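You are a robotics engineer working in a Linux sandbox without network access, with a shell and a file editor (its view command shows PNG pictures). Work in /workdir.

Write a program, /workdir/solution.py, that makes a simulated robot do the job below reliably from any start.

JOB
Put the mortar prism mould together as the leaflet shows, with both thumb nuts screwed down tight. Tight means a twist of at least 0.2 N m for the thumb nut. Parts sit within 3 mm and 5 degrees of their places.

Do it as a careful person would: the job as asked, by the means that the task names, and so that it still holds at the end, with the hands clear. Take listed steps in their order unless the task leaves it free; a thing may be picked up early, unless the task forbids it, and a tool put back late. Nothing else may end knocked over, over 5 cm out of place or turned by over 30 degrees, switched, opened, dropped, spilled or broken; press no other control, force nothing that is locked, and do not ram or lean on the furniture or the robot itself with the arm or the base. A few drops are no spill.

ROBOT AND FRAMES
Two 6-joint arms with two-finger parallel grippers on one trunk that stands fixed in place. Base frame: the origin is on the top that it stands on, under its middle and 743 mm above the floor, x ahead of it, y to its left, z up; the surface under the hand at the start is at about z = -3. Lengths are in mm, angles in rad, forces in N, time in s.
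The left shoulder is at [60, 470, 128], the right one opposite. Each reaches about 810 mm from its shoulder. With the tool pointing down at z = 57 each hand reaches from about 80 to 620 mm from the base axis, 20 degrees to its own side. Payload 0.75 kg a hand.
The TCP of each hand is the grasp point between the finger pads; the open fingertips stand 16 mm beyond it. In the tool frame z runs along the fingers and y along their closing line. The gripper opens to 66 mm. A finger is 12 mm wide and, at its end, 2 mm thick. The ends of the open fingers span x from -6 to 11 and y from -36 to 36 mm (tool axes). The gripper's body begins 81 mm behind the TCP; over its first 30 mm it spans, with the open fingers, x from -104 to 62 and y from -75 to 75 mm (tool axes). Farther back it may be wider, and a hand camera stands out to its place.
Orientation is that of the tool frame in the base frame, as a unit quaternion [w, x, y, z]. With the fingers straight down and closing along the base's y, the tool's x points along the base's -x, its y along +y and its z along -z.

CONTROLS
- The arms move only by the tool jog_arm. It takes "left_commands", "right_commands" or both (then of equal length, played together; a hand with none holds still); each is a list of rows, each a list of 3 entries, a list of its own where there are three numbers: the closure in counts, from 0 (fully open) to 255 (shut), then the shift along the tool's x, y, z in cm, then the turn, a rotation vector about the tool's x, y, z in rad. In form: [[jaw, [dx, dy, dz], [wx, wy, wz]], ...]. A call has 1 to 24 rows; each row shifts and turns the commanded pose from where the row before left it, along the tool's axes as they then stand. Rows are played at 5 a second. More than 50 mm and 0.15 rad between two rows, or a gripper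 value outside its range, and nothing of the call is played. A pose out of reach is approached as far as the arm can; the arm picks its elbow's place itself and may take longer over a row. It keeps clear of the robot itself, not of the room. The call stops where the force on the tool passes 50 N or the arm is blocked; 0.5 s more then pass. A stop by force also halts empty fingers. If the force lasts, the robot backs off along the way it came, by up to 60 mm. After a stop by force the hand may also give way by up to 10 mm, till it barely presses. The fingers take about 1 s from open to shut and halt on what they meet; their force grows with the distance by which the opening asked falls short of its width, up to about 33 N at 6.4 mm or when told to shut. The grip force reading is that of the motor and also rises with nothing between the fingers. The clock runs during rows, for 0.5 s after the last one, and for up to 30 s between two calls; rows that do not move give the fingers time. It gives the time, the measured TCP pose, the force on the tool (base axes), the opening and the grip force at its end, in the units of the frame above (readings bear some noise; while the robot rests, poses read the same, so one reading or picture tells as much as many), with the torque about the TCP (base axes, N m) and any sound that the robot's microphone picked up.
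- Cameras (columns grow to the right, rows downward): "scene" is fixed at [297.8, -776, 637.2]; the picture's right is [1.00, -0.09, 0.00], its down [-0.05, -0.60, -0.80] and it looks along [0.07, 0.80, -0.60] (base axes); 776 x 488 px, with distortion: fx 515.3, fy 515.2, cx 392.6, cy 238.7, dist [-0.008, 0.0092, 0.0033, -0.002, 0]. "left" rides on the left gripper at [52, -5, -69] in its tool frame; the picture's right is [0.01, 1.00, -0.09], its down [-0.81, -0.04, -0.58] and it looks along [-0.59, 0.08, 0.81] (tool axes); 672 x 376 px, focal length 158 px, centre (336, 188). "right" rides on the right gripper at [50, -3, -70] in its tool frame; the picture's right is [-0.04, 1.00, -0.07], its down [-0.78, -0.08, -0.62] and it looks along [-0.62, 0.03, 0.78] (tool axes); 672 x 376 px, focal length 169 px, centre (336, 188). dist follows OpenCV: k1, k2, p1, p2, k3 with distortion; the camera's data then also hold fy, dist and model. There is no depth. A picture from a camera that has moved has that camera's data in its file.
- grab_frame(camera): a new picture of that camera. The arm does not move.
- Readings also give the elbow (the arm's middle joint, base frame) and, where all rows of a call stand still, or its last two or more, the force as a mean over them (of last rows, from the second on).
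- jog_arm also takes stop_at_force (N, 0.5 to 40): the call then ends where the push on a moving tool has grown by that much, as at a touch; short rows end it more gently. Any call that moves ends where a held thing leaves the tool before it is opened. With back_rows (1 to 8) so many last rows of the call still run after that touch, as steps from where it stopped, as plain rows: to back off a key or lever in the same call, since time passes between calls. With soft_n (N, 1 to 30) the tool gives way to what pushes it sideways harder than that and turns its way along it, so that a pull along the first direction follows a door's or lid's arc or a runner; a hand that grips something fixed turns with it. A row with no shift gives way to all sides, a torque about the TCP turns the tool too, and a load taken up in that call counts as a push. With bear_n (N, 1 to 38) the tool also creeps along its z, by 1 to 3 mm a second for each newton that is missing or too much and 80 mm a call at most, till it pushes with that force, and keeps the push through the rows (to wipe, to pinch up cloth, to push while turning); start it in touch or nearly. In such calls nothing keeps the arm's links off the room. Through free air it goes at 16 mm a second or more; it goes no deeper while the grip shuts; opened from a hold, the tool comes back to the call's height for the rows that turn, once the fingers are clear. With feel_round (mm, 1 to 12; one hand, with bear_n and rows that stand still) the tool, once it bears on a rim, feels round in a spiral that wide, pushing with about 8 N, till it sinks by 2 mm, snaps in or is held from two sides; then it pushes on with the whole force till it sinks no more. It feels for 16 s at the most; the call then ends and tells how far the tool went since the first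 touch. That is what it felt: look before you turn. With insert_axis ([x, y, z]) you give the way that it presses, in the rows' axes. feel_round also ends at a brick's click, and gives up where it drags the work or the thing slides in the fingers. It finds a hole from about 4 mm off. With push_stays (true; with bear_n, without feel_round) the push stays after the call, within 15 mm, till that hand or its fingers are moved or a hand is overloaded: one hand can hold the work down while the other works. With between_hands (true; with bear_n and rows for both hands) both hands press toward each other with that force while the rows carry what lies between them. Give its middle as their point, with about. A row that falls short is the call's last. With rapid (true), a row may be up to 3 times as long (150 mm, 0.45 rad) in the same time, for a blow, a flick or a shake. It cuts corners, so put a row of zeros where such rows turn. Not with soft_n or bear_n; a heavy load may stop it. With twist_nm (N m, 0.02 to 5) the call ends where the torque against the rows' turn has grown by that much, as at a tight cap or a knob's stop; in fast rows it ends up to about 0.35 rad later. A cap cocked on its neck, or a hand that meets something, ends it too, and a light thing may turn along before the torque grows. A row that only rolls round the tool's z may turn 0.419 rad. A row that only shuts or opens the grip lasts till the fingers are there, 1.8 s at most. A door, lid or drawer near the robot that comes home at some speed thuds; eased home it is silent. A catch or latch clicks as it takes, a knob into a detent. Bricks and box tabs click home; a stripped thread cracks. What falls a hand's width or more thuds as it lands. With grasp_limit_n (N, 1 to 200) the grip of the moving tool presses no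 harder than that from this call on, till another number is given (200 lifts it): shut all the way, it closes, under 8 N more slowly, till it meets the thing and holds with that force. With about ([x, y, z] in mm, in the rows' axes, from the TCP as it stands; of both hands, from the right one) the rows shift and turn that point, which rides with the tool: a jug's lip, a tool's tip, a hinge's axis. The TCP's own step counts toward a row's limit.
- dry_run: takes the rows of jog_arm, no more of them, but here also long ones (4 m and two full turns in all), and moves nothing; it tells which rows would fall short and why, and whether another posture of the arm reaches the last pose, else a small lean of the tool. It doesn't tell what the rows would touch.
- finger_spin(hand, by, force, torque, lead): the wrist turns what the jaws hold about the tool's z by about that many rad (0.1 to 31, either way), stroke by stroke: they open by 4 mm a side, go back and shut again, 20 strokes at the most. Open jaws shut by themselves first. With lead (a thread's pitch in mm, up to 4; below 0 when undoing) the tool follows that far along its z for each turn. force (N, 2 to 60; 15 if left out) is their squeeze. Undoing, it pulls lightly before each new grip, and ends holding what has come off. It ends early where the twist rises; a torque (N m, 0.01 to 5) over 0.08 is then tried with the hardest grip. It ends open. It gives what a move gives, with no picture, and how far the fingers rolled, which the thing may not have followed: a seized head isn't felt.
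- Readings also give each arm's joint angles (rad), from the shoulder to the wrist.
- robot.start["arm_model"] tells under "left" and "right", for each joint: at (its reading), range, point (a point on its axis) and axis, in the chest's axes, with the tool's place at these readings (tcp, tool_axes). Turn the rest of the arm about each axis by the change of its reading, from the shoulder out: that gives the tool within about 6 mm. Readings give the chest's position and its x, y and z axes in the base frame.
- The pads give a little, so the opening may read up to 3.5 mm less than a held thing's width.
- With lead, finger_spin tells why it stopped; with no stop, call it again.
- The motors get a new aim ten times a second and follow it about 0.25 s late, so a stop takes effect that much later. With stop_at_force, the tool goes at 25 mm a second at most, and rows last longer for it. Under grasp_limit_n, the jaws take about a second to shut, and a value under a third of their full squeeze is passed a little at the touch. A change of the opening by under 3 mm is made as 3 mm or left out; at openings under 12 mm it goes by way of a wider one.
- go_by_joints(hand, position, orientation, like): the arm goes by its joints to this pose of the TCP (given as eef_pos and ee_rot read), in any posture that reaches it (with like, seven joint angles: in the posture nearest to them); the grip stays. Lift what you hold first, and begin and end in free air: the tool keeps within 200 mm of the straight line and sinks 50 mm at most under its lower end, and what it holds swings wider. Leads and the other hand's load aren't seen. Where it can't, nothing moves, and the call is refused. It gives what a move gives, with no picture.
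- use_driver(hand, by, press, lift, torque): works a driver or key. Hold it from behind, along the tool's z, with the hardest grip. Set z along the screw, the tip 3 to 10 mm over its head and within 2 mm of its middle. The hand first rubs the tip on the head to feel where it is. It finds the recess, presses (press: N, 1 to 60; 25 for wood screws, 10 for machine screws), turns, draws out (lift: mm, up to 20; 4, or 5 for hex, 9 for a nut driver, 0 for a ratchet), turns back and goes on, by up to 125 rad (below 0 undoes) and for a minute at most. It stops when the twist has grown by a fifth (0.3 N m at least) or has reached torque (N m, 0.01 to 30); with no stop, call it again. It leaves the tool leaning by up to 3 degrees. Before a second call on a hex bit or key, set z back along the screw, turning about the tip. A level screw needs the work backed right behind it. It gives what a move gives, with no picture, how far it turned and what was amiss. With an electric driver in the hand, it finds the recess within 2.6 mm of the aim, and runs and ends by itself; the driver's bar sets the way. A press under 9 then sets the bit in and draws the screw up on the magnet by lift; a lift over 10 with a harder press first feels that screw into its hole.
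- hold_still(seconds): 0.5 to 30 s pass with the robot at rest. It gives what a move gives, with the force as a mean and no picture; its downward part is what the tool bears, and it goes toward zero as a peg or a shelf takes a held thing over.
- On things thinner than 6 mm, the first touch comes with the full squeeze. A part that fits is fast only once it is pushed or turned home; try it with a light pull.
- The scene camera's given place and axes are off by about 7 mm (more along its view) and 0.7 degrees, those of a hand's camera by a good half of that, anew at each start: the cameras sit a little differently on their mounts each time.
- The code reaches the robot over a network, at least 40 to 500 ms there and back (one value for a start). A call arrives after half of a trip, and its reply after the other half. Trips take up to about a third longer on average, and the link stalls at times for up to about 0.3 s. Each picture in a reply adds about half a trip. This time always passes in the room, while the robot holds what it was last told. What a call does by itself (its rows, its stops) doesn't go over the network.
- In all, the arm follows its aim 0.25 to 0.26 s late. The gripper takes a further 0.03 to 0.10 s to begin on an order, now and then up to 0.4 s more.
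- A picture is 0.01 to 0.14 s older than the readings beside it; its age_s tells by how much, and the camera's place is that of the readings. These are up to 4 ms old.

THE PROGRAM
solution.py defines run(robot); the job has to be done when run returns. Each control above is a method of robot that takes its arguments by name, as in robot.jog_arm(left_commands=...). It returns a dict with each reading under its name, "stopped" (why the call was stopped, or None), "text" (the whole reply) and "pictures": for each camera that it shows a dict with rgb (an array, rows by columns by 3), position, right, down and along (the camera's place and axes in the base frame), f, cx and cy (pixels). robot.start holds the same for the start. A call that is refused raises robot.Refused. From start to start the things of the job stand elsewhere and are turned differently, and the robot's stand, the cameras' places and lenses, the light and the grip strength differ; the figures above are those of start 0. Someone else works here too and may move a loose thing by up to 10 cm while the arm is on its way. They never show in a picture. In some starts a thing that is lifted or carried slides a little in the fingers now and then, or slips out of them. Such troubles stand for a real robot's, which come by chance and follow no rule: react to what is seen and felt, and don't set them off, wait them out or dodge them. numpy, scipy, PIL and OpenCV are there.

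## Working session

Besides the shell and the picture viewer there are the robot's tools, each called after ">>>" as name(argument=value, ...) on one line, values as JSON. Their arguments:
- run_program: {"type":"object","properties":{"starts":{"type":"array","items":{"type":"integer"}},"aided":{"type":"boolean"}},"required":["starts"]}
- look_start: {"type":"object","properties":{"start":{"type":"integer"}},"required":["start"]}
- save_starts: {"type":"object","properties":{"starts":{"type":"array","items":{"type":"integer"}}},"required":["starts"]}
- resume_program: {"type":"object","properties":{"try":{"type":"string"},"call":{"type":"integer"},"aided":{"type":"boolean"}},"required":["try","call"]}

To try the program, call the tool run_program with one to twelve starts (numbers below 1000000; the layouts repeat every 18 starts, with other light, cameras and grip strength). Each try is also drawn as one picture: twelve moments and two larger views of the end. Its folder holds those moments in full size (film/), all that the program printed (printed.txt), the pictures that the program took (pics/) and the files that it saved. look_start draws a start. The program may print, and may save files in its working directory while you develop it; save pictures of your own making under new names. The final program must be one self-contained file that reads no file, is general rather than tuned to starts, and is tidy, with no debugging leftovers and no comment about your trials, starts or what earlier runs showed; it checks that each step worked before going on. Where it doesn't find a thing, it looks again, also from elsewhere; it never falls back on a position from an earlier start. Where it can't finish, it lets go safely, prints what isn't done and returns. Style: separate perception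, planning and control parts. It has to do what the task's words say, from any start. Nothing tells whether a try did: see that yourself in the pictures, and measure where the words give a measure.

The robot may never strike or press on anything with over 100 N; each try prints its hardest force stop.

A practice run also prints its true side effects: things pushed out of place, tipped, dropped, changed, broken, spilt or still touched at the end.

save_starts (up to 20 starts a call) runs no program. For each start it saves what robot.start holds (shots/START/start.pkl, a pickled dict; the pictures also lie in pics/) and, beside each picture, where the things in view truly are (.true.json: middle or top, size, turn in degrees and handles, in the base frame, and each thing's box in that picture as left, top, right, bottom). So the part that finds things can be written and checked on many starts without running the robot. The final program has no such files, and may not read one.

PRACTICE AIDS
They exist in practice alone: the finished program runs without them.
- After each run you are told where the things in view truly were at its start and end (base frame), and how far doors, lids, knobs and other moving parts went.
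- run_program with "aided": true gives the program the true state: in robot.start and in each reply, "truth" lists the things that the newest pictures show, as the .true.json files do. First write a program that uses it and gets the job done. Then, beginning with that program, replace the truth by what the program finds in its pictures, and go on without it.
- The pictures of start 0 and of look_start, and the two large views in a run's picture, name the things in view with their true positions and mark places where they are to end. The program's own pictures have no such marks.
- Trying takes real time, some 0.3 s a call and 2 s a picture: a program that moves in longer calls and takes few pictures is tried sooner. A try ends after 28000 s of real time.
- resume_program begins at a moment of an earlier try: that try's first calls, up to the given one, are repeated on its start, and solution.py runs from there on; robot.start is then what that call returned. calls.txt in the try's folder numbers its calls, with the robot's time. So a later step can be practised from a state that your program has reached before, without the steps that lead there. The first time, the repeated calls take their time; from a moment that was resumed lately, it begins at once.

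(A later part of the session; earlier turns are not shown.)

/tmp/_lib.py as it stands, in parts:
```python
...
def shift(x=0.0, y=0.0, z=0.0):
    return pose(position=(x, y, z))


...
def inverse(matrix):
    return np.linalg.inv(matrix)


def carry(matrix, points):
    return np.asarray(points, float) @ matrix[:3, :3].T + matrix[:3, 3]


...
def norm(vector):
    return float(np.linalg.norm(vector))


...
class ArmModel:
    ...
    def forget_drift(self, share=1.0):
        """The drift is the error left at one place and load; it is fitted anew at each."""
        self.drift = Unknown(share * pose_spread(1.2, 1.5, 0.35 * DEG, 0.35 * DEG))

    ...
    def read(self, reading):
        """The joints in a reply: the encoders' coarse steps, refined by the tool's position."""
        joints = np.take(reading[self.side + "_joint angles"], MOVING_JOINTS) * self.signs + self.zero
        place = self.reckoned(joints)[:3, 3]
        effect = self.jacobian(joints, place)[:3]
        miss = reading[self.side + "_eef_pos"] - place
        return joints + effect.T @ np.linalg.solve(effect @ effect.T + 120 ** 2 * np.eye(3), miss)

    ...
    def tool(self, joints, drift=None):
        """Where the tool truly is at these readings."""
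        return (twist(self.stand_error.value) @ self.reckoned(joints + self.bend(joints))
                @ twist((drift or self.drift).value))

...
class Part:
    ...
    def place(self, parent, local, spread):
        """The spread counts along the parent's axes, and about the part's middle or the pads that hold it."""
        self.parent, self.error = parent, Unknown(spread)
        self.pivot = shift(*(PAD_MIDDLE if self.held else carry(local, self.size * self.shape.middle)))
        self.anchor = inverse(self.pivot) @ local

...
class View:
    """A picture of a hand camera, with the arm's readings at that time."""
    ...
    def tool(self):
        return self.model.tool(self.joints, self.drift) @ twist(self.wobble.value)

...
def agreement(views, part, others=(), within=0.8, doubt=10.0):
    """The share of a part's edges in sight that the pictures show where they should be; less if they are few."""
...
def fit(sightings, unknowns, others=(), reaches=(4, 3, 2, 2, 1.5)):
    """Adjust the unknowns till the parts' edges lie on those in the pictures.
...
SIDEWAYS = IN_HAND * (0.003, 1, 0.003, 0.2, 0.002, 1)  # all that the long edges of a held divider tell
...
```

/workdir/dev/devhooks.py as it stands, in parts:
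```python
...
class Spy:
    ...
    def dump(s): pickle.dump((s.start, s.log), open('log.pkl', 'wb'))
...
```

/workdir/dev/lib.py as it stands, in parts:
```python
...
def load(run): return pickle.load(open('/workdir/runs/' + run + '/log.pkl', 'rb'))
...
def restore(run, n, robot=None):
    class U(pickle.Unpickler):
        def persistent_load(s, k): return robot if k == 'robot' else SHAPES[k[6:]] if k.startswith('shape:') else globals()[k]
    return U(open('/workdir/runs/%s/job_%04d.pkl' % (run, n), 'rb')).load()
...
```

```bash
cd /workdir/dev; cat src/10_shapes.py src/20_model.py
```

```text
class Shape:
    """A body made of boxes and upright cylinders, with sample points on its sharp edges."""

    def __init__(self, middle=(0, 0, 0), brass=False):
        self.middle = np.array(middle, float)
        self.brass = brass                   # known by its colour's outline, not by all its edges
        self.boxes = []                      # (low corner, high corner)
        self.cylinders = []                  # (x, y, radius, bottom, top)
        self.flanks = []                     # (radius, heights) on the outline of a round body
        self.ridges = []                     # (start, end) of the long edges by which it is found
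        self.samples = np.zeros((0, 7))      # point, direction of the edge, trust

    def line(self, start, end, count, trust=1.0):
        start, end = np.array(start, float), np.array(end, float)
        share = np.arange(1, count + 1)[:, None] / (count + 1)
        rest = np.tile(np.r_[unit(end - start), trust], (count, 1))
        self.samples = np.vstack([self.samples, np.c_[start + share * (end - start), rest]])

    def rectangle(self, x, y, z, counts, trust=1.0):
        for side in (-1, 1):
            self.line((-x, side * y, z), (x, side * y, z), counts[0], trust)
            self.line((side * x, -y, z), (side * x, y, z), counts[1], trust)

    def circle(self, x, y, z, radius, count, trust=1.0):
        angle = (np.arange(count) + 0.5) * 2 * math.pi / count
        cos, sin, one = np.cos(angle), np.sin(angle), np.ones(count)
        ring = np.c_[x + radius * cos, y + radius * sin, z * one, -sin, cos, 0 * one, trust * one]
        self.samples = np.vstack([self.samples, ring])

    def edges(self, eye):
        """The edge samples, with those of the outline that round bodies show to this eye."""
        rows = [self.samples]
        for radius, heights in self.flanks:
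            spread = math.acos(min(1.0, radius / max(norm(eye[:2]), 1e-6)))
            for angle in (heading(eye) - spread, heading(eye) + spread):
                x, y = radius * math.cos(angle), radius * math.sin(angle)
                rows.append([(x, y, z, 0, 0, 1, 1) for z in heights])
        return np.vstack(rows)

    @cached_property
    def skin(self):
        """Some points on the main faces, each with the face's normal."""
        rows = []
        for (low, high), normal in itertools.product(self.boxes[:2], np.vstack([np.eye(3), -np.eye(3)])):
            middle, half = np.add(low, high) / 2, np.subtract(high, low) / 2
            shares = [[n] if n else [0] if h < 8 else [-0.75, 0.75] if h < 40 else [-0.9, -0.3, 0.3, 0.9]
                      for n, h in zip(normal, half)]
            rows += [np.r_[middle + half * share, normal] for share in itertools.product(*shares)]
        for (x, y, radius, bottom, top), (u, v) in itertools.product(self.cylinders, ((1, 0), (0, 1), (-1, 0), (0, -1))):
            rows.append((x + radius * u, y + radius * v, (bottom + top) / 2, u, v, 0))
        return np.array(rows)

    def hides(self, points, eye, margin):
        """Which points the body, grown by the margin, hides from the eye."""
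        ray = eye - points
        ray[np.abs(ray) < 1e-9] = 1e-9
        hidden = np.zeros(len(points), bool)
        for low, high in self.boxes:
            a, b = (np.subtract(low, margin) - points) / ray, (np.add(high, margin) - points) / ray
            hidden |= np.minimum(a, b).max(1).clip(0) < np.maximum(a, b).min(1).clip(None, 1)
        for x, y, radius, bottom, top in self.cylinders:
            offset = points[:, :2] - (x, y)
            square = (ray[:, :2] ** 2).sum(1)
            middle = -(offset * ray[:, :2]).sum(1) / square
            half = np.sqrt((middle ** 2 - ((offset ** 2).sum(1) - (radius + margin) ** 2) / square).clip(0))
            a, b = (bottom - margin - points[:, 2]) / ray[:, 2], (top + margin - points[:, 2]) / ray[:, 2]
            hidden |= (np.maximum(middle - half, np.minimum(a, b)).clip(0)
                       < np.minimum(middle + half, np.maximum(a, b)).clip(None, 1))
        return hidden

    def distance(self, points):
        """Distance of each point from the body, below zero inside it."""
        excesses = [np.maximum(low - points, points - high) for low, high in self.boxes]
        for x, y, radius, bottom, top in self.cylinders:
            excesses.append(np.c_[np.hypot(points[:, 0] - x, points[:, 1] - y) - radius,
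                                  np.maximum(bottom - points[:, 2], points[:, 2] - top)])
        return np.min([np.linalg.norm(e.clip(0), axis=1) + e.max(1).clip(None, 0) for e in excesses], 0)


# The kit's proportions, for walls 40 high. Its true scale is measured.
WALL_HEIGHT = 40.0
BASE_X, BASE_Y, BASE_THICKNESS = 140.0, 95.0, 14.0
STUD_X, STUD_TOP, PIN_Y = 111.9, 18.3, 24.1
WALL_INNER, GROOVE_FLOOR, WALL_OUTER, WALL_Y = -31.05, -27.65, -20.1, 86.0
FOOT_END, FOOT_Y, FOOT_TOP = 13.8, 33.0, 5.0
GROOVES = (-75.3, -25.1, 25.1, 75.3)
DIVIDER_X, DIVIDER_Y, RACK_TOP = 82.5, 4.8, 9.0
NUT_TOP, HEAD_BOTTOM, FLANGE_TOP = 51.5, 37.5, 4.0
HEAD_RADIUS, SHAFT_RADIUS, FLANGE_RADIUS = 13.5, 6.9, 10.2
LEAFLET_X, LEAFLET_LENGTH, LEAFLET_SLOPE = 210.0, 322.0, 53.5 * DEG


def base_shape():
    """Origin: the middle of the top face; x runs from stud to stud."""
    shape = Shape()
    shape.boxes.append(((-BASE_X, -BASE_Y, -BASE_THICKNESS), (BASE_X, BASE_Y, 0)))
    shape.ridges = [((-BASE_X, BASE_Y, 0), (BASE_X, BASE_Y, 0)), ((BASE_X, -BASE_Y, 0), (BASE_X, BASE_Y, 0))]
    shape.rectangle(BASE_X, BASE_Y, 0, (60, 40))
    shape.rectangle(BASE_X, BASE_Y, -BASE_THICKNESS, (30, 20), 0.1)
    for x in (-STUD_X, STUD_X):
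        shape.cylinders.append((x, 0, 3, 0, STUD_TOP))
        shape.circle(x, 0, STUD_TOP, 3, 12)
        for y in (-PIN_Y, PIN_Y):
            shape.circle(x, y, 8, 1.5, 6)
    return shape


def plate_shape():
    """Origin: the lower end of the stud hole; x points from the wall to the foot."""
    shape = Shape((WALL_OUTER, 0, WALL_HEIGHT / 2))
    shape.boxes += [((GROOVE_FLOOR, -WALL_Y, 0), (WALL_OUTER, WALL_Y, WALL_HEIGHT)),
                    ((GROOVE_FLOOR, -FOOT_Y, 0), (FOOT_END, FOOT_Y, FOOT_TOP))]
    shape.ridges = [((x, -WALL_Y, z), (x, WALL_Y, z)) for x in (WALL_OUTER, WALL_INNER) for z in (WALL_HEIGHT, 0)]
    marks = [-WALL_Y] + [y + side * 6.7 for y in GROOVES for side in (-1, 1)] + [WALL_Y]
    for start, end in zip(marks[::2], marks[1::2]):
        shape.boxes.append(((WALL_INNER, start, 0), (WALL_OUTER, end, WALL_HEIGHT)))
        shape.line((WALL_INNER, start, WALL_HEIGHT), (WALL_INNER, end, WALL_HEIGHT), int(end - start) // 3)
        shape.line((WALL_INNER, start, 0), (WALL_INNER, end, 0), int(end - start) // 8, 0.1)
    for y in GROOVES:
        shape.line((GROOVE_FLOOR, y - 6.7, WALL_HEIGHT), (GROOVE_FLOOR, y + 6.7, WALL_HEIGHT), 3)
        for side in (-1, 1):
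            shape.line((WALL_INNER, y + side * 6.7, WALL_HEIGHT), (GROOVE_FLOOR, y + side * 6.7, WALL_HEIGHT), 2)
            shape.line((WALL_INNER, y + side * 5.4, 0), (WALL_INNER, y + side * 5.4, 35), 4, 0.5)
    for side in (-1, 1):
        shape.line((WALL_INNER, side * WALL_Y, WALL_HEIGHT), (WALL_OUTER, side * WALL_Y, WALL_HEIGHT), 4)
        for x in (WALL_INNER, WALL_OUTER):
            shape.line((x, side * WALL_Y, 0), (x, side * WALL_Y, WALL_HEIGHT), 6, 0.5)
        shape.line((WALL_OUTER, side * FOOT_Y, 0), (WALL_OUTER, side * WALL_Y, 0), 6, 0.1)
        shape.line((WALL_OUTER, side * FOOT_Y, FOOT_TOP), (FOOT_END, side * FOOT_Y, FOOT_TOP), 10)
        shape.circle(0, side * PIN_Y, FOOT_TOP, 3.4, 12)
    shape.circle(0, 0, FOOT_TOP, 4.5, 14)
    shape.line((WALL_OUTER, -WALL_Y, WALL_HEIGHT), (WALL_OUTER, WALL_Y, WALL_HEIGHT), 44)
    shape.line((WALL_OUTER, -FOOT_Y, FOOT_TOP), (WALL_OUTER, FOOT_Y, FOOT_TOP), 10, 0.5)
    shape.line((FOOT_END, -FOOT_Y, FOOT_TOP), (FOOT_END, FOOT_Y, FOOT_TOP), 18)
    return shape


def divider_shape():
    """Origin: the middle of the lower edge; x runs along it."""
    shape = Shape((0, 0, WALL_HEIGHT / 2))
    shape.boxes.append(((-DIVIDER_X, -DIVIDER_Y, 0), (DIVIDER_X, DIVIDER_Y, WALL_HEIGHT)))
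    shape.ridges = [((-DIVIDER_X, DIVIDER_Y, WALL_HEIGHT), (DIVIDER_X, DIVIDER_Y, WALL_HEIGHT))]
    shape.rectangle(DIVIDER_X, DIVIDER_Y, WALL_HEIGHT, (40, 7))
    shape.rectangle(DIVIDER_X, DIVIDER_Y, 0, (10, 2), 0.1)
    for x, y in itertools.product((-DIVIDER_X, DIVIDER_X), (-DIVIDER_Y, DIVIDER_Y)):
        shape.line((x, y, 0), (x, y, WALL_HEIGHT), 8, 0.5)
    return shape


def nut_shape():
    """Origin: the mouth of the bore; z points to the knurled head."""
    shape = Shape((0, 0, NUT_TOP / 2), brass=True)
    for radius, bottom, top, count in ((FLANGE_RADIUS, 0, FLANGE_TOP, 2),
                                       (SHAFT_RADIUS, FLANGE_TOP, HEAD_BOTTOM, 14),
                                       (HEAD_RADIUS, HEAD_BOTTOM, NUT_TOP, 6)):
        shape.cylinders.append((0, 0, radius, bottom, top))
        shape.flanks.append((radius, np.linspace(bottom, top, count + 2)[1:-1]))
        if radius > SHAFT_RADIUS:
            shape.circle(0, 0, bottom, radius, int(2.4 * radius))
            shape.circle(0, 0, top, radius, int(2.4 * radius))
    return shape


def leaflet_shape():
    """Origin: the middle of the lower edge; y runs up the sheet. The box includes its stand."""
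    shape = Shape((0, LEAFLET_LENGTH / 2, 0))
    shape.boxes.append(((-LEAFLET_X, 0, -150), (LEAFLET_X, LEAFLET_LENGTH, 0)))
    shape.ridges = [((-LEAFLET_X, 0, 0), (LEAFLET_X, 0, 0))]
    shape.rectangle(LEAFLET_X, LEAFLET_LENGTH / 2, 0, (50, 40))
    shape.samples[:, :3] += shape.middle
    return shape


def block_shape(low, high):
    shape = Shape(np.add(low, high) / 2)
    shape.boxes.append((low, high))
    return shape


def post_shape(radius, height):
    shape = Shape((0, 0, height / 2))
    shape.cylinders.append((0, 0, radius, 0, height))
    return shape


def finger_corners(opening, side):
    """A finger's outline as its camera sees it: knee, tip (three corners) and heel, in the tool frame."""
    corners = np.array([(19.67, 23.34, -35), (9.7, 1.67, 14.5), (9.7, 0, 14.5), (0.1, -0.1, 14.25), (-24.06, 6.63, -52)])
    return (corners + (0, opening / 2, 0)) * (1, side, 1)


def fingers_shape(opening):
    shape = Shape()
    for side in (-1, 1):
        knee, outer, front, back, heel = finger_corners(opening, side)
        shape.line(knee, outer, 25)
        shape.line(front, back, 6)
        shape.line(back, heel, 25)
    return shape


BASE, PLATE, DIVIDER, NUT, LEAFLET, RACK = "base", "end plate", "divider", "thumb nut", "leaflet", "rack"
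SHAPES = {BASE: base_shape(), PLATE: plate_shape(), DIVIDER: divider_shape(), NUT: nut_shape(),
          LEAFLET: leaflet_shape(), RACK: block_shape((-80, -92, 0), (180, 92, RACK_TOP - 1))}
KIT = {PLATE: 2, NUT: 2, DIVIDER: 4}     # in the leaflet's order
GRIP_WIDTH = {PLATE: WALL_OUTER - WALL_INNER, DIVIDER: 2 * DIVIDER_Y, NUT: 2 * HEAD_RADIUS}
# The mast between the arms with its foot, and the arms' feet.
ROBOT_BODIES = [(shift(0, 10), post_shape(58, 70)), (shift(45, 10) @ turn(y=-0.34), post_shape(30, 600)),
                *((shift(60, y), shape) for y in (-470, 470)
                  for shape in (block_shape((-200, -102, 0), (102, 102, 20)), post_shape(68, 110)))]
WEIGHT = {PLATE: 6.3, DIVIDER: 5.0, NUT: 1.0}


class Unknown:
    """Numbers that are fitted to the pictures, with what is expected of them beforehand."""

    def __init__(self, spread, expected=0.0):
        self.spread = np.array(spread, float, ndmin=1)
        self.expected = np.zeros(len(self.spread)) + expected
        self.value = self.expected.copy()


def pose_spread(across, height, tilt, yaw):
    return np.array([across, across, height, tilt, tilt, yaw])


MOVING_JOINTS = [0, 1, 3, 4, 5, 6]
PAD_MIDDLE = (3.0, 0.0, 10.0)


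def joint_distance(start, end):
    """About how far the arm's parts go between two postures."""
    return norm((end - start) * (550, 450, 350, 250, 250, 290))


class ArmModel:
    """One arm's kinematics, with the errors that lie between its readings and the truth.

    The joints are waist, shoulder, elbow, forearm roll, wrist pitch and wrist roll. Both arms
    count them the same way round, from the arm stretched straight up.
    """

    def __init__(self, start, side):
        data = start["arm_model"][side]
        points = np.array(data["point"]) + start["chest position"]
        self.side = side
        self.shoulder, elbow, wrist = points[[1, 3, 5]]
        tool = pose(Rotation.from_matrix(np.transpose(data["tool_axes"])).as_matrix(), start[side + "_eef_pos"])
        self.lengths = (norm(elbow - self.shoulder), norm(wrist - elbow), norm(tool[:3, 3] - wrist))
        mirror = np.sign(data["axis"][0][2])
        ahead, _, above = carry(turn(z=-mirror * data["at"][0]), elbow - self.shoulder)
        self.signs = np.array([mirror, 1, 1, mirror, 1, mirror])
        self.zero = (math.atan2(ahead, above) - data["at"][1]) * np.array([0, 1, -1, 0, 0, 0])
        self.limits = np.take(data["range"], MOVING_JOINTS, 0) + self.zero[:, None]
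        self.given_mount = inverse(tool) @ camera_pose(start["pictures"][side])
        self.mount_error = Unknown([4, 4, 9, 0.4 * DEG, 0.4 * DEG, 0.4 * DEG])
        self.joint_error = Unknown(np.array([1.0, 0.8, 0.8, 3, 2, 3]) * DEG)
        self.sag = Unknown([0.003, 0.003, 0.003])
        self.stand_error = Unknown([1.5, 1.5, 1.5, 0.2 * DEG, 0.2 * DEG, 0.01 * DEG])
        self.drift = None
        self.forget_drift()

    def forget_drift(self, share=1.0):
        """The drift is the error left at one place and load; it is fitted anew at each."""
        self.drift = Unknown(share * pose_spread(1.2, 1.5, 0.35 * DEG, 0.35 * DEG))

    def unknowns(self):
        return [self.mount_error, self.joint_error, self.sag, self.stand_error]

    def mount(self):
        return self.given_mount @ twist(self.mount_error.value)

    def chain(self, joints):
        """The tool's pose as the robot reckons it, and each joint's axis and place."""
        rotation, place, axes, places = np.eye(3), self.shoulder, [], []
        upper, fore, hand = self.lengths
        for angle, axis, length in zip(joints, (2, 1, 1, 2, 1, 2), (0, upper, fore, 0, hand, 0)):
            cos, sin = math.cos(angle), math.sin(angle)
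            axes.append(rotation[:, axis])
            places.append(place)
            rotation = rotation @ (((cos, -sin, 0), (sin, cos, 0), (0, 0, 1)) if axis == 2
                                   else ((cos, 0, sin), (0, 1, 0), (-sin, 0, cos)))
            place = place + length * rotation[:, 2]
        return pose(rotation, place), np.array(axes), np.array(places)

    def reckoned(self, joints):
        return self.chain(joints)[0]

    def jacobian(self, joints, point):
        _, axes, places = self.chain(joints)
        return np.vstack([np.cross(axes, point - places).T, axes.T])

    def solve(self, tool):
        """The joints for a reckoned pose; beyond reach, those of the stretched arm."""
        upper, fore, hand = self.lengths
        x, y, z = tool[:3, 3] - hand * tool[:3, 2] - self.shoulder
        elbow = math.acos(max(-1, min(1, (x * x + y * y + z * z - upper ** 2 - fore ** 2) / (2 * upper * fore))))
        shoulder = math.atan2(math.hypot(x, y), z) - math.atan2(fore * math.sin(elbow), upper + fore * math.cos(elbow))
        waist = math.atan2(y, x)
        rest = (turn(z=waist) @ turn(y=shoulder + elbow)).T @ tool
        return np.array([waist, shoulder, elbow, math.atan2(rest[1, 2], rest[0, 2]),
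                         math.atan2(math.hypot(rest[0, 2], rest[1, 2]), rest[2, 2]),
                         math.atan2(rest[2, 1], -rest[2, 0])])

    def read(self, reading):
        """The joints in a reply: the encoders' coarse steps, refined by the tool's position."""
        joints = np.take(reading[self.side + "_joint angles"], MOVING_JOINTS) * self.signs + self.zero
        place = self.reckoned(joints)[:3, 3]
        effect = self.jacobian(joints, place)[:3]
        miss = reading[self.side + "_eef_pos"] - place
        return joints + effect.T @ np.linalg.solve(effect @ effect.T + 120 ** 2 * np.eye(3), miss)

    def bend(self, joints):
        """How far the true joints lie from their readings."""
        _, axes, places = self.chain(joints)
        levers = np.cross(places[5] - places[[1, 2, 4]], -UP) / self.lengths[0]
        bend = self.joint_error.value.copy()
        bend[[1, 2, 4]] += self.sag.value * (levers * axes[[1, 2, 4]]).sum(1)
        return bend

    def tool(self, joints, drift=None):
        """Where the tool truly is at these readings."""
        return (twist(self.stand_error.value) @ self.reckoned(joints + self.bend(joints))
                @ twist((drift or self.drift).value))

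    def joints_for(self, tool):
        """The readings at which the tool truly has this pose."""
        true = self.solve(inverse(twist(self.stand_error.value)) @ tool @ inverse(twist(self.drift.value)))
        return true - self.bend(true - self.joint_error.value)

    def leeway(self, joints):
        """How far a posture is from the joints' stops, a stretched elbow and a straight wrist."""
        return min((joints - self.limits[:, 0]).min(), (self.limits[:, 1] - joints).min(),
                   joints[2] - 0.25, joints[4] - 0.3)


class Part:
    """A thing of the kit. Its pose counts from its parent: the bench, the base, or a hand that holds it."""

    def __init__(self, name, scale, parent, local, spread, shape=None):
        self.name, self.scale, self.shape = name, scale, shape or SHAPES[name]
        self.parent = self.pivot = self.anchor = self.error = None
        self.seat = None                     # which seat of the mould it has, if any
        self.tight = False                   # of a nut
        self.place(parent, local, spread)

    def place(self, parent, local, spread):
        """The spread counts along the parent's axes, and about the part's middle or the pads that hold it."""
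        self.parent, self.error = parent, Unknown(spread)
        self.pivot = shift(*(PAD_MIDDLE if self.held else carry(local, self.size * self.shape.middle)))
        self.anchor = inverse(self.pivot) @ local

    @property
    def size(self):
        return self.scale.value[0]

    @property
    def fitted(self):
        return self.seat is not None

    @property
    def held(self):
        return isinstance(self.parent, ArmModel)

    def local(self):
        return self.pivot @ twist(self.error.value) @ self.anchor

    def pose(self):
        """In the base frame, or in the tool frame while it is held."""
        return self.local() if self.held else self.parent.pose() @ self.local()

    def matrix(self):
        """Like pose, for points of the unscaled shape."""
        return self.pose() * (self.size, self.size, self.size, 1)

    def middle(self):
        return carry(self.matrix(), self.shape.middle)

    def outline(self):
        return carry(self.matrix(), self.shape.samples[::3, :3])

    def distance(self, points):
        return self.size * self.shape.distance(carry(inverse(self.matrix()), points))

    def unknowns(self):
        return [self.error, self.scale] + ([] if self.held else self.parent.unknowns())


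class Bench:
    def __init__(self):
        self.height = Unknown(6.0, -3.0)

    def pose(self):
        return shift(z=self.height.value[0])

    def unknowns(self):
        return [self.height]


# A place for a part: its pose on the parent, and the height over it from which something guides it.
Place = namedtuple("Place", "parent local entry")


def place_pose(place):
    return place.parent.pose() @ place.local


def seats(base, name):
    """The places that the leaflet gives to the parts of this name."""
    if name == DIVIDER:
        return [Place(base, shift(y=y * base.size), WALL_HEIGHT * base.size) for y in GROOVES]
    height = FOOT_TOP * (name == NUT)
    return [Place(base, turn(z=yaw) @ shift(STUD_X * base.size, 0, height * base.size), (STUD_TOP + 1.7 - height) * base.size)
            for yaw in (0, math.pi)]


def height_over(part, place):
    return part.middle()[2] - carry(place_pose(place), part.size * part.shape.middle)[2]


def is_in(part, seat):
    """Whether a part sits in a seat. A nut need only have the stud in its bore."""
    relative = inverse(place_pose(seat)) @ part.matrix()
    if part.name == NUT:
        return norm(relative[:2, 3]) < 3.5 and relative[2, 3] < 10 * part.size and lean(part.pose()) < 12 * DEG
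    stray = part.size * part.shape.distance(carry(relative, part.shape.samples[:, :3]) / part.size).max()
    return stray < 4.5                       # what misses its pins or grooves is further off
```

```bash
cd /workdir/dev; cat src/30_view.py | sed -n 1,300p | grep -vE '^\s*$' | sed -n 20,270p
```

```text
def doubled(normals):
    return np.stack([normals[..., 0] ** 2 - normals[..., 1] ** 2, 2 * normals.prod(-1)], -1)
class View:
    """A picture of a hand camera, with the arm's readings at that time."""
    def __init__(self, model, picture, opening):
        self.model, self.rgb, self.opening = model, picture["rgb"], opening
        self.focal, self.centre = picture["f"], np.array([picture["cx"], picture["cy"]]) - 0.5
        self.joints = model.solve(camera_pose(picture) @ inverse(model.given_mount))
        self.drift = model.drift
        self.wobble = Unknown(pose_spread(0.25, 0.25, 0.1 * DEG, 0.1 * DEG))
        self.light = cv2.GaussianBlur((self.rgb.astype(np.float32) / 255) ** GAMMA, (0, 0), 0.6)
        logs = np.log(cv2.GaussianBlur(self.rgb.astype(np.float32), (0, 0), 0.6) + 15)
        self.brass = logs[..., 1] - logs[..., 2]     # highest on the nuts, whatever the shading
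        self.warmth = logs[..., 0] - logs[..., 2]    # lowest on steel and paper
        self.clear = self.mask_fingers()
        self.strange, self.steel = self.clear, None  # see Scene.sort_pixels
    def mask_fingers(self):
        """Mark the pixels that show the room rather than the hand."""
        height, width = self.rgb.shape[:2]
        hand = np.zeros((height, width), np.uint8)
        for side in (-1, 1):
            corners = self.project(carry(self.frames()[1], finger_corners(self.opening, side)))
            knee, heel = corners[0], corners[-1]
            outline = np.vstack([corners, heel + (0, height), (knee[0] + side * width, 2 * height),
                                 knee + (side * width, -0.05 * width)])
            cv2.fillPoly(hand, [outline.round().astype(np.int32)], 1)
        hand[[0, -1]] = hand[:, [0, -1]] = 1
        return cv2.dilate(hand, np.ones((5, 5), np.uint8)) == 0
    def unknowns(self):
        return self.model.unknowns() + [self.drift, self.wobble]
    def tool(self):
        return self.model.tool(self.joints, self.drift) @ twist(self.wobble.value)
    def frames(self):
        """The matrices that lead into the camera's frame: from the base frame, and from the tool frame."""
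        mount = self.model.mount()
        return inverse(np.array([self.tool() @ mount, mount]))
    def project(self, points):
        return points[..., :2] / np.maximum(points[..., 2:], 1) * self.focal + self.centre
    def lookup(self, image, pixels):
        index = np.clip(np.round(pixels), 0, (image.shape[1] - 1, image.shape[0] - 1)).astype(int)
        return image[index[..., 1], index[..., 0]]
    def pixels(self, points):
        return self.project(carry(self.frames()[0], points))
    def at_height(self, pixels, heights):
        """Where the rays through these pixels meet those heights."""
        camera = inverse(self.frames()[0])
        rays = np.insert((pixels - self.centre) / self.focal, 2, 1, -1) @ camera[:3, :3].T
        return camera[:3, 3] + rays * ((heights - camera[2, 3]) / np.minimum(rays[..., 2], -1e-3))[..., None]
    @cached_property
    def edge_field(self):
        return edge_field(255 * self.light ** (1 / GAMMA), 40, 1.5) * self.clear[..., None]
    @cached_property
    def brass_field(self):
        return fall_field(self.brass, 1e-3, 1.5) * self.clear[..., None]
    @cached_property
    def segments(self):
        """The straight edges in the picture, as pairs of pixels."""
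        images = cv2.cvtColor(self.rgb, cv2.COLOR_RGB2GRAY), (200 * self.warmth + 70).clip(0, 255).astype(np.uint8)
        found = [cv2.createLineSegmentDetector().detect(image)[0] for image in images]
        ends = np.vstack([np.zeros((0, 2, 2))] + [lines.reshape(-1, 2, 2) for lines in found if lines is not None])
        return ends[(np.linalg.norm(ends[:, 0] - ends[:, 1], axis=1) > 25) & self.lookup(self.clear, ends.mean(1))]
    def explained(self, parts):
        """Mark the pixels on the edges of these parts."""
        mask = np.zeros(self.clear.shape, np.uint8)
        for part in parts:
            if not part.held:
                _, pixels, normals, _ = self.visible_edges(part, parts)
                dashes = pixels[:, None] + normals_of(normals)[:, None] * [[-3], [3]]
                cv2.polylines(mask, list(dashes.round().astype(np.int32)), False, 1, 2)
        return mask > 0
    def strange_segments(self):
        return self.segments[self.lookup(self.strange, np.linspace(self.segments[:, 0], self.segments[:, 1], 12)).mean(0) > 0.4]
    def support(self, pixels, normals, brass=False):
        """How well the picture bears out new edges with these normals at these pixels, from -1 to 1."""
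        field, way = (self.brass_field, normals) if brass else (self.edge_field, doubled(normals))
        return (self.lookup(field, pixels) * way).sum(-1) * self.lookup(self.strange, pixels)
    def shows(self, points, others):
        """Which of these points are in sight."""
        shown, eye = self.lookup(self.clear, self.pixels(points)), inverse(self.frames()[0])[:3, 3]
        for other in others:
            back = inverse(other.matrix())
            shown[shown] = ~other.shape.hides(carry(back, points[shown]), carry(back, eye), 10 * (other.name not in KIT))
        return shown
    def visible_edges(self, part, others=()):
        """The part's edge samples in sight: their points, pixels, normals in the picture and trust."""
        frames = self.frames()
        matrix = frames[int(part.held)] @ part.matrix()
        eye = inverse(matrix)[:3, 3]
        samples = part.shape.edges(eye)
        seen = carry(matrix, samples[:, :3])
        pixels = self.project(seen)
        keep = self.lookup(self.clear, pixels) & (seen[:, 2] > 20) & ~part.shape.hides(samples[:, :3], eye, -0.03)
        for other in others:
            if other is not part and keep.any() and (not other.held or other.parent is self.model):
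                back = inverse(frames[int(other.held)] @ other.matrix())
                keep[keep] = ~other.shape.hides(carry(back, 0.98 * seen[keep]), back[:3, 3], 1.0)
        normals = normals_of(self.project(carry(matrix, samples[keep, :3] + 0.1 * samples[keep, 3:6])) - pixels[keep])
        edges = samples[keep, :3], pixels[keep], normals, samples[keep, 6]
        if not part.shape.brass:
            return edges
        inside, outside = (part.shape.hides(carry(inverse(matrix), 3 * seen[keep] + step * normals @ np.eye(2, 3)), eye, 0)
                           for step in (-3, 3))
        normals[outside] *= -1
        return tuple(values[inside != outside] for values in edges)
    def find_edges(self, pixels, normals, reach, brass=False):
        """Look for an edge along each normal; gives its offset and how clear it is (0 to 1)."""
        steps = np.arange(-reach - 1, reach + 1.01, 0.5)
        line = pixels[:, None] + steps[:, None] * normals[:, None]
        aside = 0.8 * normals[:, None, ::-1] * (1, -1)
        profile = sum(cv2.remap(self.brass if brass else self.light, (line + k * aside).astype(np.float32), None,
                                cv2.INTER_CUBIC, borderMode=cv2.BORDER_REPLICATE) for k in (-1, 0, 1)) / 3
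        fall = profile[:, :-2] - profile[:, 2:]
        slope = fall.clip(0) if brass else np.linalg.norm(fall, axis=2)
        gain = 330 if brass else 255 / GAMMA * profile[:, 2:-2].mean(2).clip(0.004) ** (1 / GAMMA - 1)
        before, here, after, steps = slope[:, :-2], slope[:, 1:-1], slope[:, 2:], steps[2:-2]
        contrast = gain * here * ((here >= before) & (here > after) & self.lookup(self.clear, line[:, 2:-2]))
        best = (contrast / (contrast + 15) * np.exp(-0.5 * (steps / (0.6 * reach)) ** 2)).argmax(1)
        before, here, after, contrast = (a[np.arange(len(best)), best] for a in (before, here, after, contrast))
        peak = (0.25 * (before - after) / np.minimum(before - 2 * here + after, -1e-9)).clip(-0.3, 0.3)
        return steps[best] + peak, contrast ** 2 / (contrast ** 2 + 100)
def agreement(views, part, others=(), within=0.8, doubt=10.0):
    """The share of a part's edges in sight that the pictures show where they should be; less if they are few."""
    found, count = 0.0, doubt
    for view in views:
        _, pixels, normals, trust = view.visible_edges(part, others)
        if len(pixels):
            offsets, clearness = view.find_edges(pixels, normals, 2.5, part.shape.brass)
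            found += (trust * clearness * (np.abs(offsets) < within * (1 + 0.5 * part.shape.brass))).sum()
            count += trust.sum()
    return found / count
def in_sight(view, part, others=()):
    """How much of a part's edges a picture can show."""
    return view.visible_edges(part, others)[3].sum()
def novelty(views, part, others):
    """The share of a part's edges in sight that are not those of other parts."""
    new, count = 0.0, 1e-9
    for view in views:
        _, pixels, _, trust = view.visible_edges(part, others)
        new += trust[~view.lookup(view.explained(others), pixels)].sum()
        count += trust.sum()
    return new / count
def near(views, part, count=5):
    """The views that show much of a part from nearby, the best first."""
    distances = {view: norm(view.tool()[:3, 3] - part.middle()) for view in views}
    worths = {view: view.lookup(view.clear, view.pixels(part.outline())).mean() / (distance + 90) ** 2
              for view, distance in distances.items() if distance < 430}
    return sorted(filter(worths.get, worths), key=worths.get, reverse=True)[:count]
def slopes(function, unknowns, columns):
    """A function's value and its slopes by those of its unknowns that have columns, per unit of spread."""
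    value, used, rates = function(), [], []
    for unknown in dict.fromkeys(unknowns):
        for index, column in enumerate(columns.get(unknown, ())):
            kept = unknown.value[index]
            unknown.value[index] += 1e-3 * unknown.spread[index]
            rates.append((function() - value) / 1e-3)
            unknown.value[index] = kept
            used.append(column)
    return value, used, np.reshape(rates, (len(used),) + value.shape)
def fit(sightings, unknowns, others=(), reaches=(4, 3, 2, 2, 1.5)):
    """Adjust the unknowns till the parts' edges lie on those in the pictures.
    Sightings are pairs of a view and a part; the others may hide them. Each reach is one round
    of looking for edges that many pixels off. Gives the unknowns' covariance.
    """
    ends = np.cumsum([len(unknown.value) for unknown in unknowns])
    columns = {unknown: range(end - len(unknown.value), end) for unknown, end in zip(unknowns, ends)}
    for reach in reaches:
        cameras = {view: slopes(view.frames, view.unknowns(), columns) for view in {s[0] for s in sightings}}
        bodies = {part: slopes(part.matrix, part.unknowns(), columns) for part in {s[1] for s in sightings}}
        blocks = []
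        for view, part in sightings:
            points, pixels, normals, trust = view.visible_edges(part, others)
            if len(points) < 4:
                continue
            offsets, clearness = view.find_edges(pixels, normals, reach, part.shape.brass)
            (frames, view_columns, frame_rates), (body, part_columns, body_rates) = cameras[view], bodies[part]
            frame = frames[int(part.held)]
            seen = carry(frame @ body, points)
            pull = np.c_[normals, -(normals * seen[:, :2]).sum(1) / seen[:, 2]] * view.focal / seen[:, 2:]
            by_entry = (pull[:, :, None] * np.c_[points, np.ones(len(points))][:, None]).reshape(-1, 12)
            rates = np.concatenate([frame_rates[:, int(part.held)] @ body, frame @ body_rates])
            blocks.append((view_columns + part_columns, by_entry @ rates[:, :3].reshape(-1, 12).T,
                           offsets, trust * clearness / 0.5 ** 2, part.shape.brass))
        strain = np.concatenate([(u.value - u.expected) / u.spread for u in unknowns])
        step = np.zeros(ends[-1])
        for width in (0.8, 0.4, 0.3, 0.3):
            normal, right = np.eye(ends[-1]), -strain
            for used, rows, offsets, weights, brass in blocks:
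                weights = weights / (1 + ((offsets - rows @ step[used]) / (width * reach)) ** 2) ** 2
                weighted = rows.T * weights
                if brass:                    # colour bleeds, so an outline that is wider all round tells little
                    weighted -= np.outer(weighted.sum(1), weights) / (weights.sum() + 10)
                normal[np.ix_(used, used)] += weighted @ rows
                right[used] += weighted @ offsets
            step = np.linalg.solve(normal, right)
        for unknown in unknowns:
            unknown.value += step[columns[unknown]] * unknown.spread
    spread = np.concatenate([unknown.spread for unknown in unknowns])
    return inverse(normal) * np.outer(spread, spread)
def best_shift(view, parts, others, radius):
    """The shift in pixels at which some parts' edges best match the picture's."""
    shifts, marks = np.array(list(itertools.product(np.arange(-radius, radius + 1, 2), repeat=2))), 0
    for part in parts:
        _, pixels, normals, trust = view.visible_edges(part, others)
        marks += view.support(pixels + shifts[:, None], normals, part.shape.brass) @ trust
    return shifts[marks.argmax()]
def best_of(unknowns, guesses, improve, judge):
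    """Improve each guess at the first unknown and keep the outcome that is judged best; gives its mark."""
    start, outcomes = [unknown.value.copy() for unknown in unknowns], []
    for guess in guesses:
        for unknown, value in zip(unknowns, [guess] + start[1:]):
            unknown.value = np.array(value, float)
        improve()
        outcomes.append((judge(), [unknown.value for unknown in unknowns]))
    mark, values = max(outcomes, key=lambda outcome: outcome[0])
    for unknown, value in zip(unknowns, values):
        unknown.value = value
    return mark
def fit_mount(model, pictures, opening):
    """Find the camera's place on the hand from its fingers, which stay sharp in a blend of pictures."""
    blend = dict(pictures[0], rgb=np.mean([picture["rgb"] for picture in pictures], 0))
    view = View(model, blend, opening)
    view.clear[3:-3, 3:-3] = True
    fingers = Part("fingers", Unknown(1, 1), model, np.eye(4), np.ones(6), fingers_shape(opening))
    best_of([model.mount_error], itertools.product((-5, 0, 5), (-5, 0, 5), (-20, -10, 0, 10, 20), [0], [0], [0]),
            lambda: fit([(view, fingers)], [model.mount_error], (), (14, 10, 8, 5, 3, 2)),
            lambda: agreement([view], fingers, within=0.4))
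    return view, fingers
```

```bash
cd /workdir/dev; cat > e2.py <<'EOF'
exec(open('lib.py').read())
import re
for run in sys.argv[1:]:
    st,log=load(run); out=[]
    txt=open('../runs/%s/out.txt'%run).read()
    for a in map(int,re.findall(r'ROUTE divider.*?\nDELIVER divider (\d+)',txt,re.S)):
        pics=[]
        for j in range(a-1,min(a+220,len(log))):
            n,k,r=log[j]
            if n=='grab_frame':
                if k['camera']=='scene': break
                side=k['camera']; q=log[j-1][2]
                if q.get(side+'_gripper_width',99)>14: break
                p=np.array(q[side+'_eef_pos']); t=min([t for t in q['truth'] if 'divider' in t['name']],key=lambda t:norm(p-t['centre']))
                pics.append((j+1,r['pictures'][side],{k:v for k,v in q.items() if k.startswith(side)},t))
        out.append((a,pics))
    pickle.dump(out,open('/tmp/held_%s.pkl'%run,'wb')); del log
EOF
python3 e2.py 023_start30 023_start31 023_start42 023_start43 023_start46 024_start36 024_start37 024_start38 024_start40 024_start41 024_start57
cat > e3.py <<'EOF'
exec(open('lib.py').read())
for run in sys.argv[1:]:
    for a,pics in pickle.load(open('/tmp/held_%s.pkl'%run,'rb')):
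        job=restore(run,a); m=job.arm.model; m.forget_drift(); part=job.arm.load; nominal=inverse(job.move.grasp)
        for n,pic,q,t in pics[:3]:
            v=View(m,pic,q[m.side+'_gripper_width']); ag=[]
            for d in range(-9,22,3):
                part.place(m,nominal@shift(z=-d),SIDEWAYS*(1,3,1,1,1,1)); fit([(v,part)],[part.error],(),(5,3,2,1.5)); ag.append(agreement([v],part))
            part.place(m,nominal,SIDEWAYS*(1,3,1000,1,1,1)); fit([(v,part)],[part.error],(),(7,5,4,3,2,1.5)); dz=part.error.value[2]
            c=carry(inverse(m.tool(m.read(q))@nominal),t['centre'])
            print(run[-2:],m.side[0],n,'true %3.0f'%(20*part.size-c[2]),'best %3d'%(-9+3*np.argmax(ag)),'fit %5.1f'%dz,(100*np.array(ag)).astype(int))
EOF
python3 e3.py 024_start37 023_start30
```

```text
37 r 810 true -10 best  -3 fit  -6.9 [43 40 55 31 31 36 32 34 32 33 32]
37 r 814 true -11 best  -6 fit  -9.7 [38 40 35 36 37 34 35 34 33 33 28]
37 r 816 true -11 best  -6 fit -10.2 [44 46 35 35 36 34 36 34 34 33 32]
37 r 893 true -11 best  -6 fit -13.1 [39 44 27 24 28 38 39 40 39 40 40]
37 r 899 true -12 best  -9 fit  -8.7 [45 42 29 29 27 27 26 26 27 30 28]
37 r 988 true  -4 best  -6 fit  -2.5 [36 56 53 42 35 39 27 21 26 26 26]
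37 r 991 true  -5 best  -6 fit  -2.1 [48 61 53 47 33 37 35 33 35 34 33]
37 r 996 true  -4 best  -3 fit   0.8 [43 41 55 36 32 27 26 26 27 28 24]
37 r 1063 true  -4 best  -3 fit  -4.3 [37 55 59 50 35 26 38 40 37 37 41]
37 r 1068 true  -5 best  -6 fit  -4.5 [40 64 52 45 37 35 34 35 36 34 36]
37 r 1071 true  -5 best  -6 fit  -4.7 [53 66 55 42 37 36 36 34 36 37 35]
37 l 1122 true  -1 best  -6 fit  -1.6 [39 73 63 61 54 59 50 47 27 28 28]
37 l 1129 true  -2 best  -6 fit  -1.6 [43 66 64 60 55 46 53 44 34 29 32]
37 l 1137 true  -2 best  -6 fit  -1.6 [38 66 62 56 53 51 55 49 36 30 33]
37 l 1192 true  -3 best  -6 fit  -1.8 [33 69 68 53 40 54 46 31 34 37 34]
37 l 1199 true  -2 best   0 fit  -1.8 [35 60 54 61 44 54 41 30 31 20 34]
37 l 1202 true  -2 best   0 fit  -1.9 [38 53 49 55 44 53 41 30 27 32 33]
37 r 1239 true  -8 best  -3 fit  -2.4 [33 40 53 52 15 26 25 25 26 26 27]
37 r 1246 true -10 best  -9 fit  -2.4 [50 46 31 33 35 33 36 33 34 34 29]
37 r 1250 true -10 best  -6 fit  -2.4 [42 51 49 30 29 28 29 29 29 29 28]
37 l 1365 true   0 best   0 fit   0.0 [32 35 69 73 53 48 57 42 33 28 28]
37 l 1371 true   1 best   0 fit   0.0 [36 39 56 61 47 47 55 35 25 24 25]
37 l 1374 true   1 best   3 fit  -0.0 [34 43 53 56 59 51 55 38 29 25 28]
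37 r 1411 true -10 best  -3 fit -14.3 [46 51 54 18 28 25 26 27 28 28 28]
37 r 1419 true -10 best  -9 fit -12.3 [51 28 30 33 33 31 31 29 29 29 30]
37 r 1422 true -11 best  -9 fit -12.5 [51 28 30 33 30 29 28 29 29 30 27]
30 r 777 true -13 best  -9 fit  -6.0 [51 49 25 35 30 24 21 20 17 13 14]
30 r 783 true -13 best  -6 fit  -1.6 [43 52 41 47 38 26 26 26 20 20 20]
30 r 787 true -13 best   0 fit   0.1 [50 42 37 50 38 24 26 25 24 21 20]
30 l 859 true  -6 best  -3 fit  -1.8 [44 72 74 64 55 52 57 47 37 34 37]
30 l 867 true  -1 best  12 fit   3.7 [26 35 54 56 63 64 59 69 60 47 44]
30 l 870 true  -1 best  12 fit   3.7 [33 35 51 56 55 65 58 68 58 48 43]
30 r 906 true -12 best  -9 fit  -1.9 [62 60 41 40 30 25 25 26 26 28 32]
30 r 913 true -11 best   3 fit  -2.0 [39 36 44 57 59 44 33 33 33 35 33]
30 r 917 true -11 best  -6 fit  -2.1 [48 68 50 56 53 42 33 34 32 34 35]
30 r 1044 true  -8 best  -6 fit  -1.8 [33 57 52 52 44 44 31 29 25 23 20]
30 r 1049 true  -8 best   6 fit  -1.9 [37 41 61 60 60 64 52 30 27 26 21]
30 r 1052 true  -8 best  -3 fit  -2.1 [47 54 69 65 57 62 50 28 27 25 21]
30 l 1106 true  -6 best  -3 fit  -1.0 [42 71 74 68 53 55 59 45 36 33 36]
30 l 1115 true  -0 best  12 fit   5.6 [28 25 42 51 52 62 55 65 57 58 45]
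30 l 1118 true   0 best  12 fit   5.6 [20 28 40 48 55 64 55 64 58 60 46]
30 r 1154 true   4 best   6 fit   5.0 [25 25 26 28 38 61 47 50 40 42 37]
30 r 1160 true  11 best  12 fit  12.6 [19 18 21 23 33 31 40 51 51 44 33]
30 r 1163 true  11 best  15 fit  12.5 [25 24 28 28 30 28 36 47 51 40 36]
30 l 1212 true  -4 best  -3 fit   0.5 [35 54 77 68 55 44 53 42 49 39 35]
30 l 1220 true  -4 best   0 fit   0.5 [32 41 53 64 54 52 51 48 40 37 36]
30 l 1223 true  -3 best   0 fit   0.5 [32 46 54 66 57 44 57 51 49 34 36]
30 r 1259 true  -9 best   3 fit  -2.2 [44 50 49 47 56 54 36 29 30 30 30]
30 r 1264 true   4 best  18 fit   9.0 [12 22 21 23 40 42 41 39 41 43 41]
30 r 1267 true   5 best  21 fit   5.6 [13 16 25 20 44 42 41 39 41 40 45]
30 r 1341 true  -8 best  -6 fit  -3.0 [35 64 55 49 41 38 26 23 23 20 27]
30 r 1347 true  -7 best  -6 fit  -3.0 [28 48 40 43 38 42 27 26 24 24 25]
30 r 1350 true  -7 best   0 fit  -3.0 [25 48 43 48 40 41 26 24 23 25 24]
```

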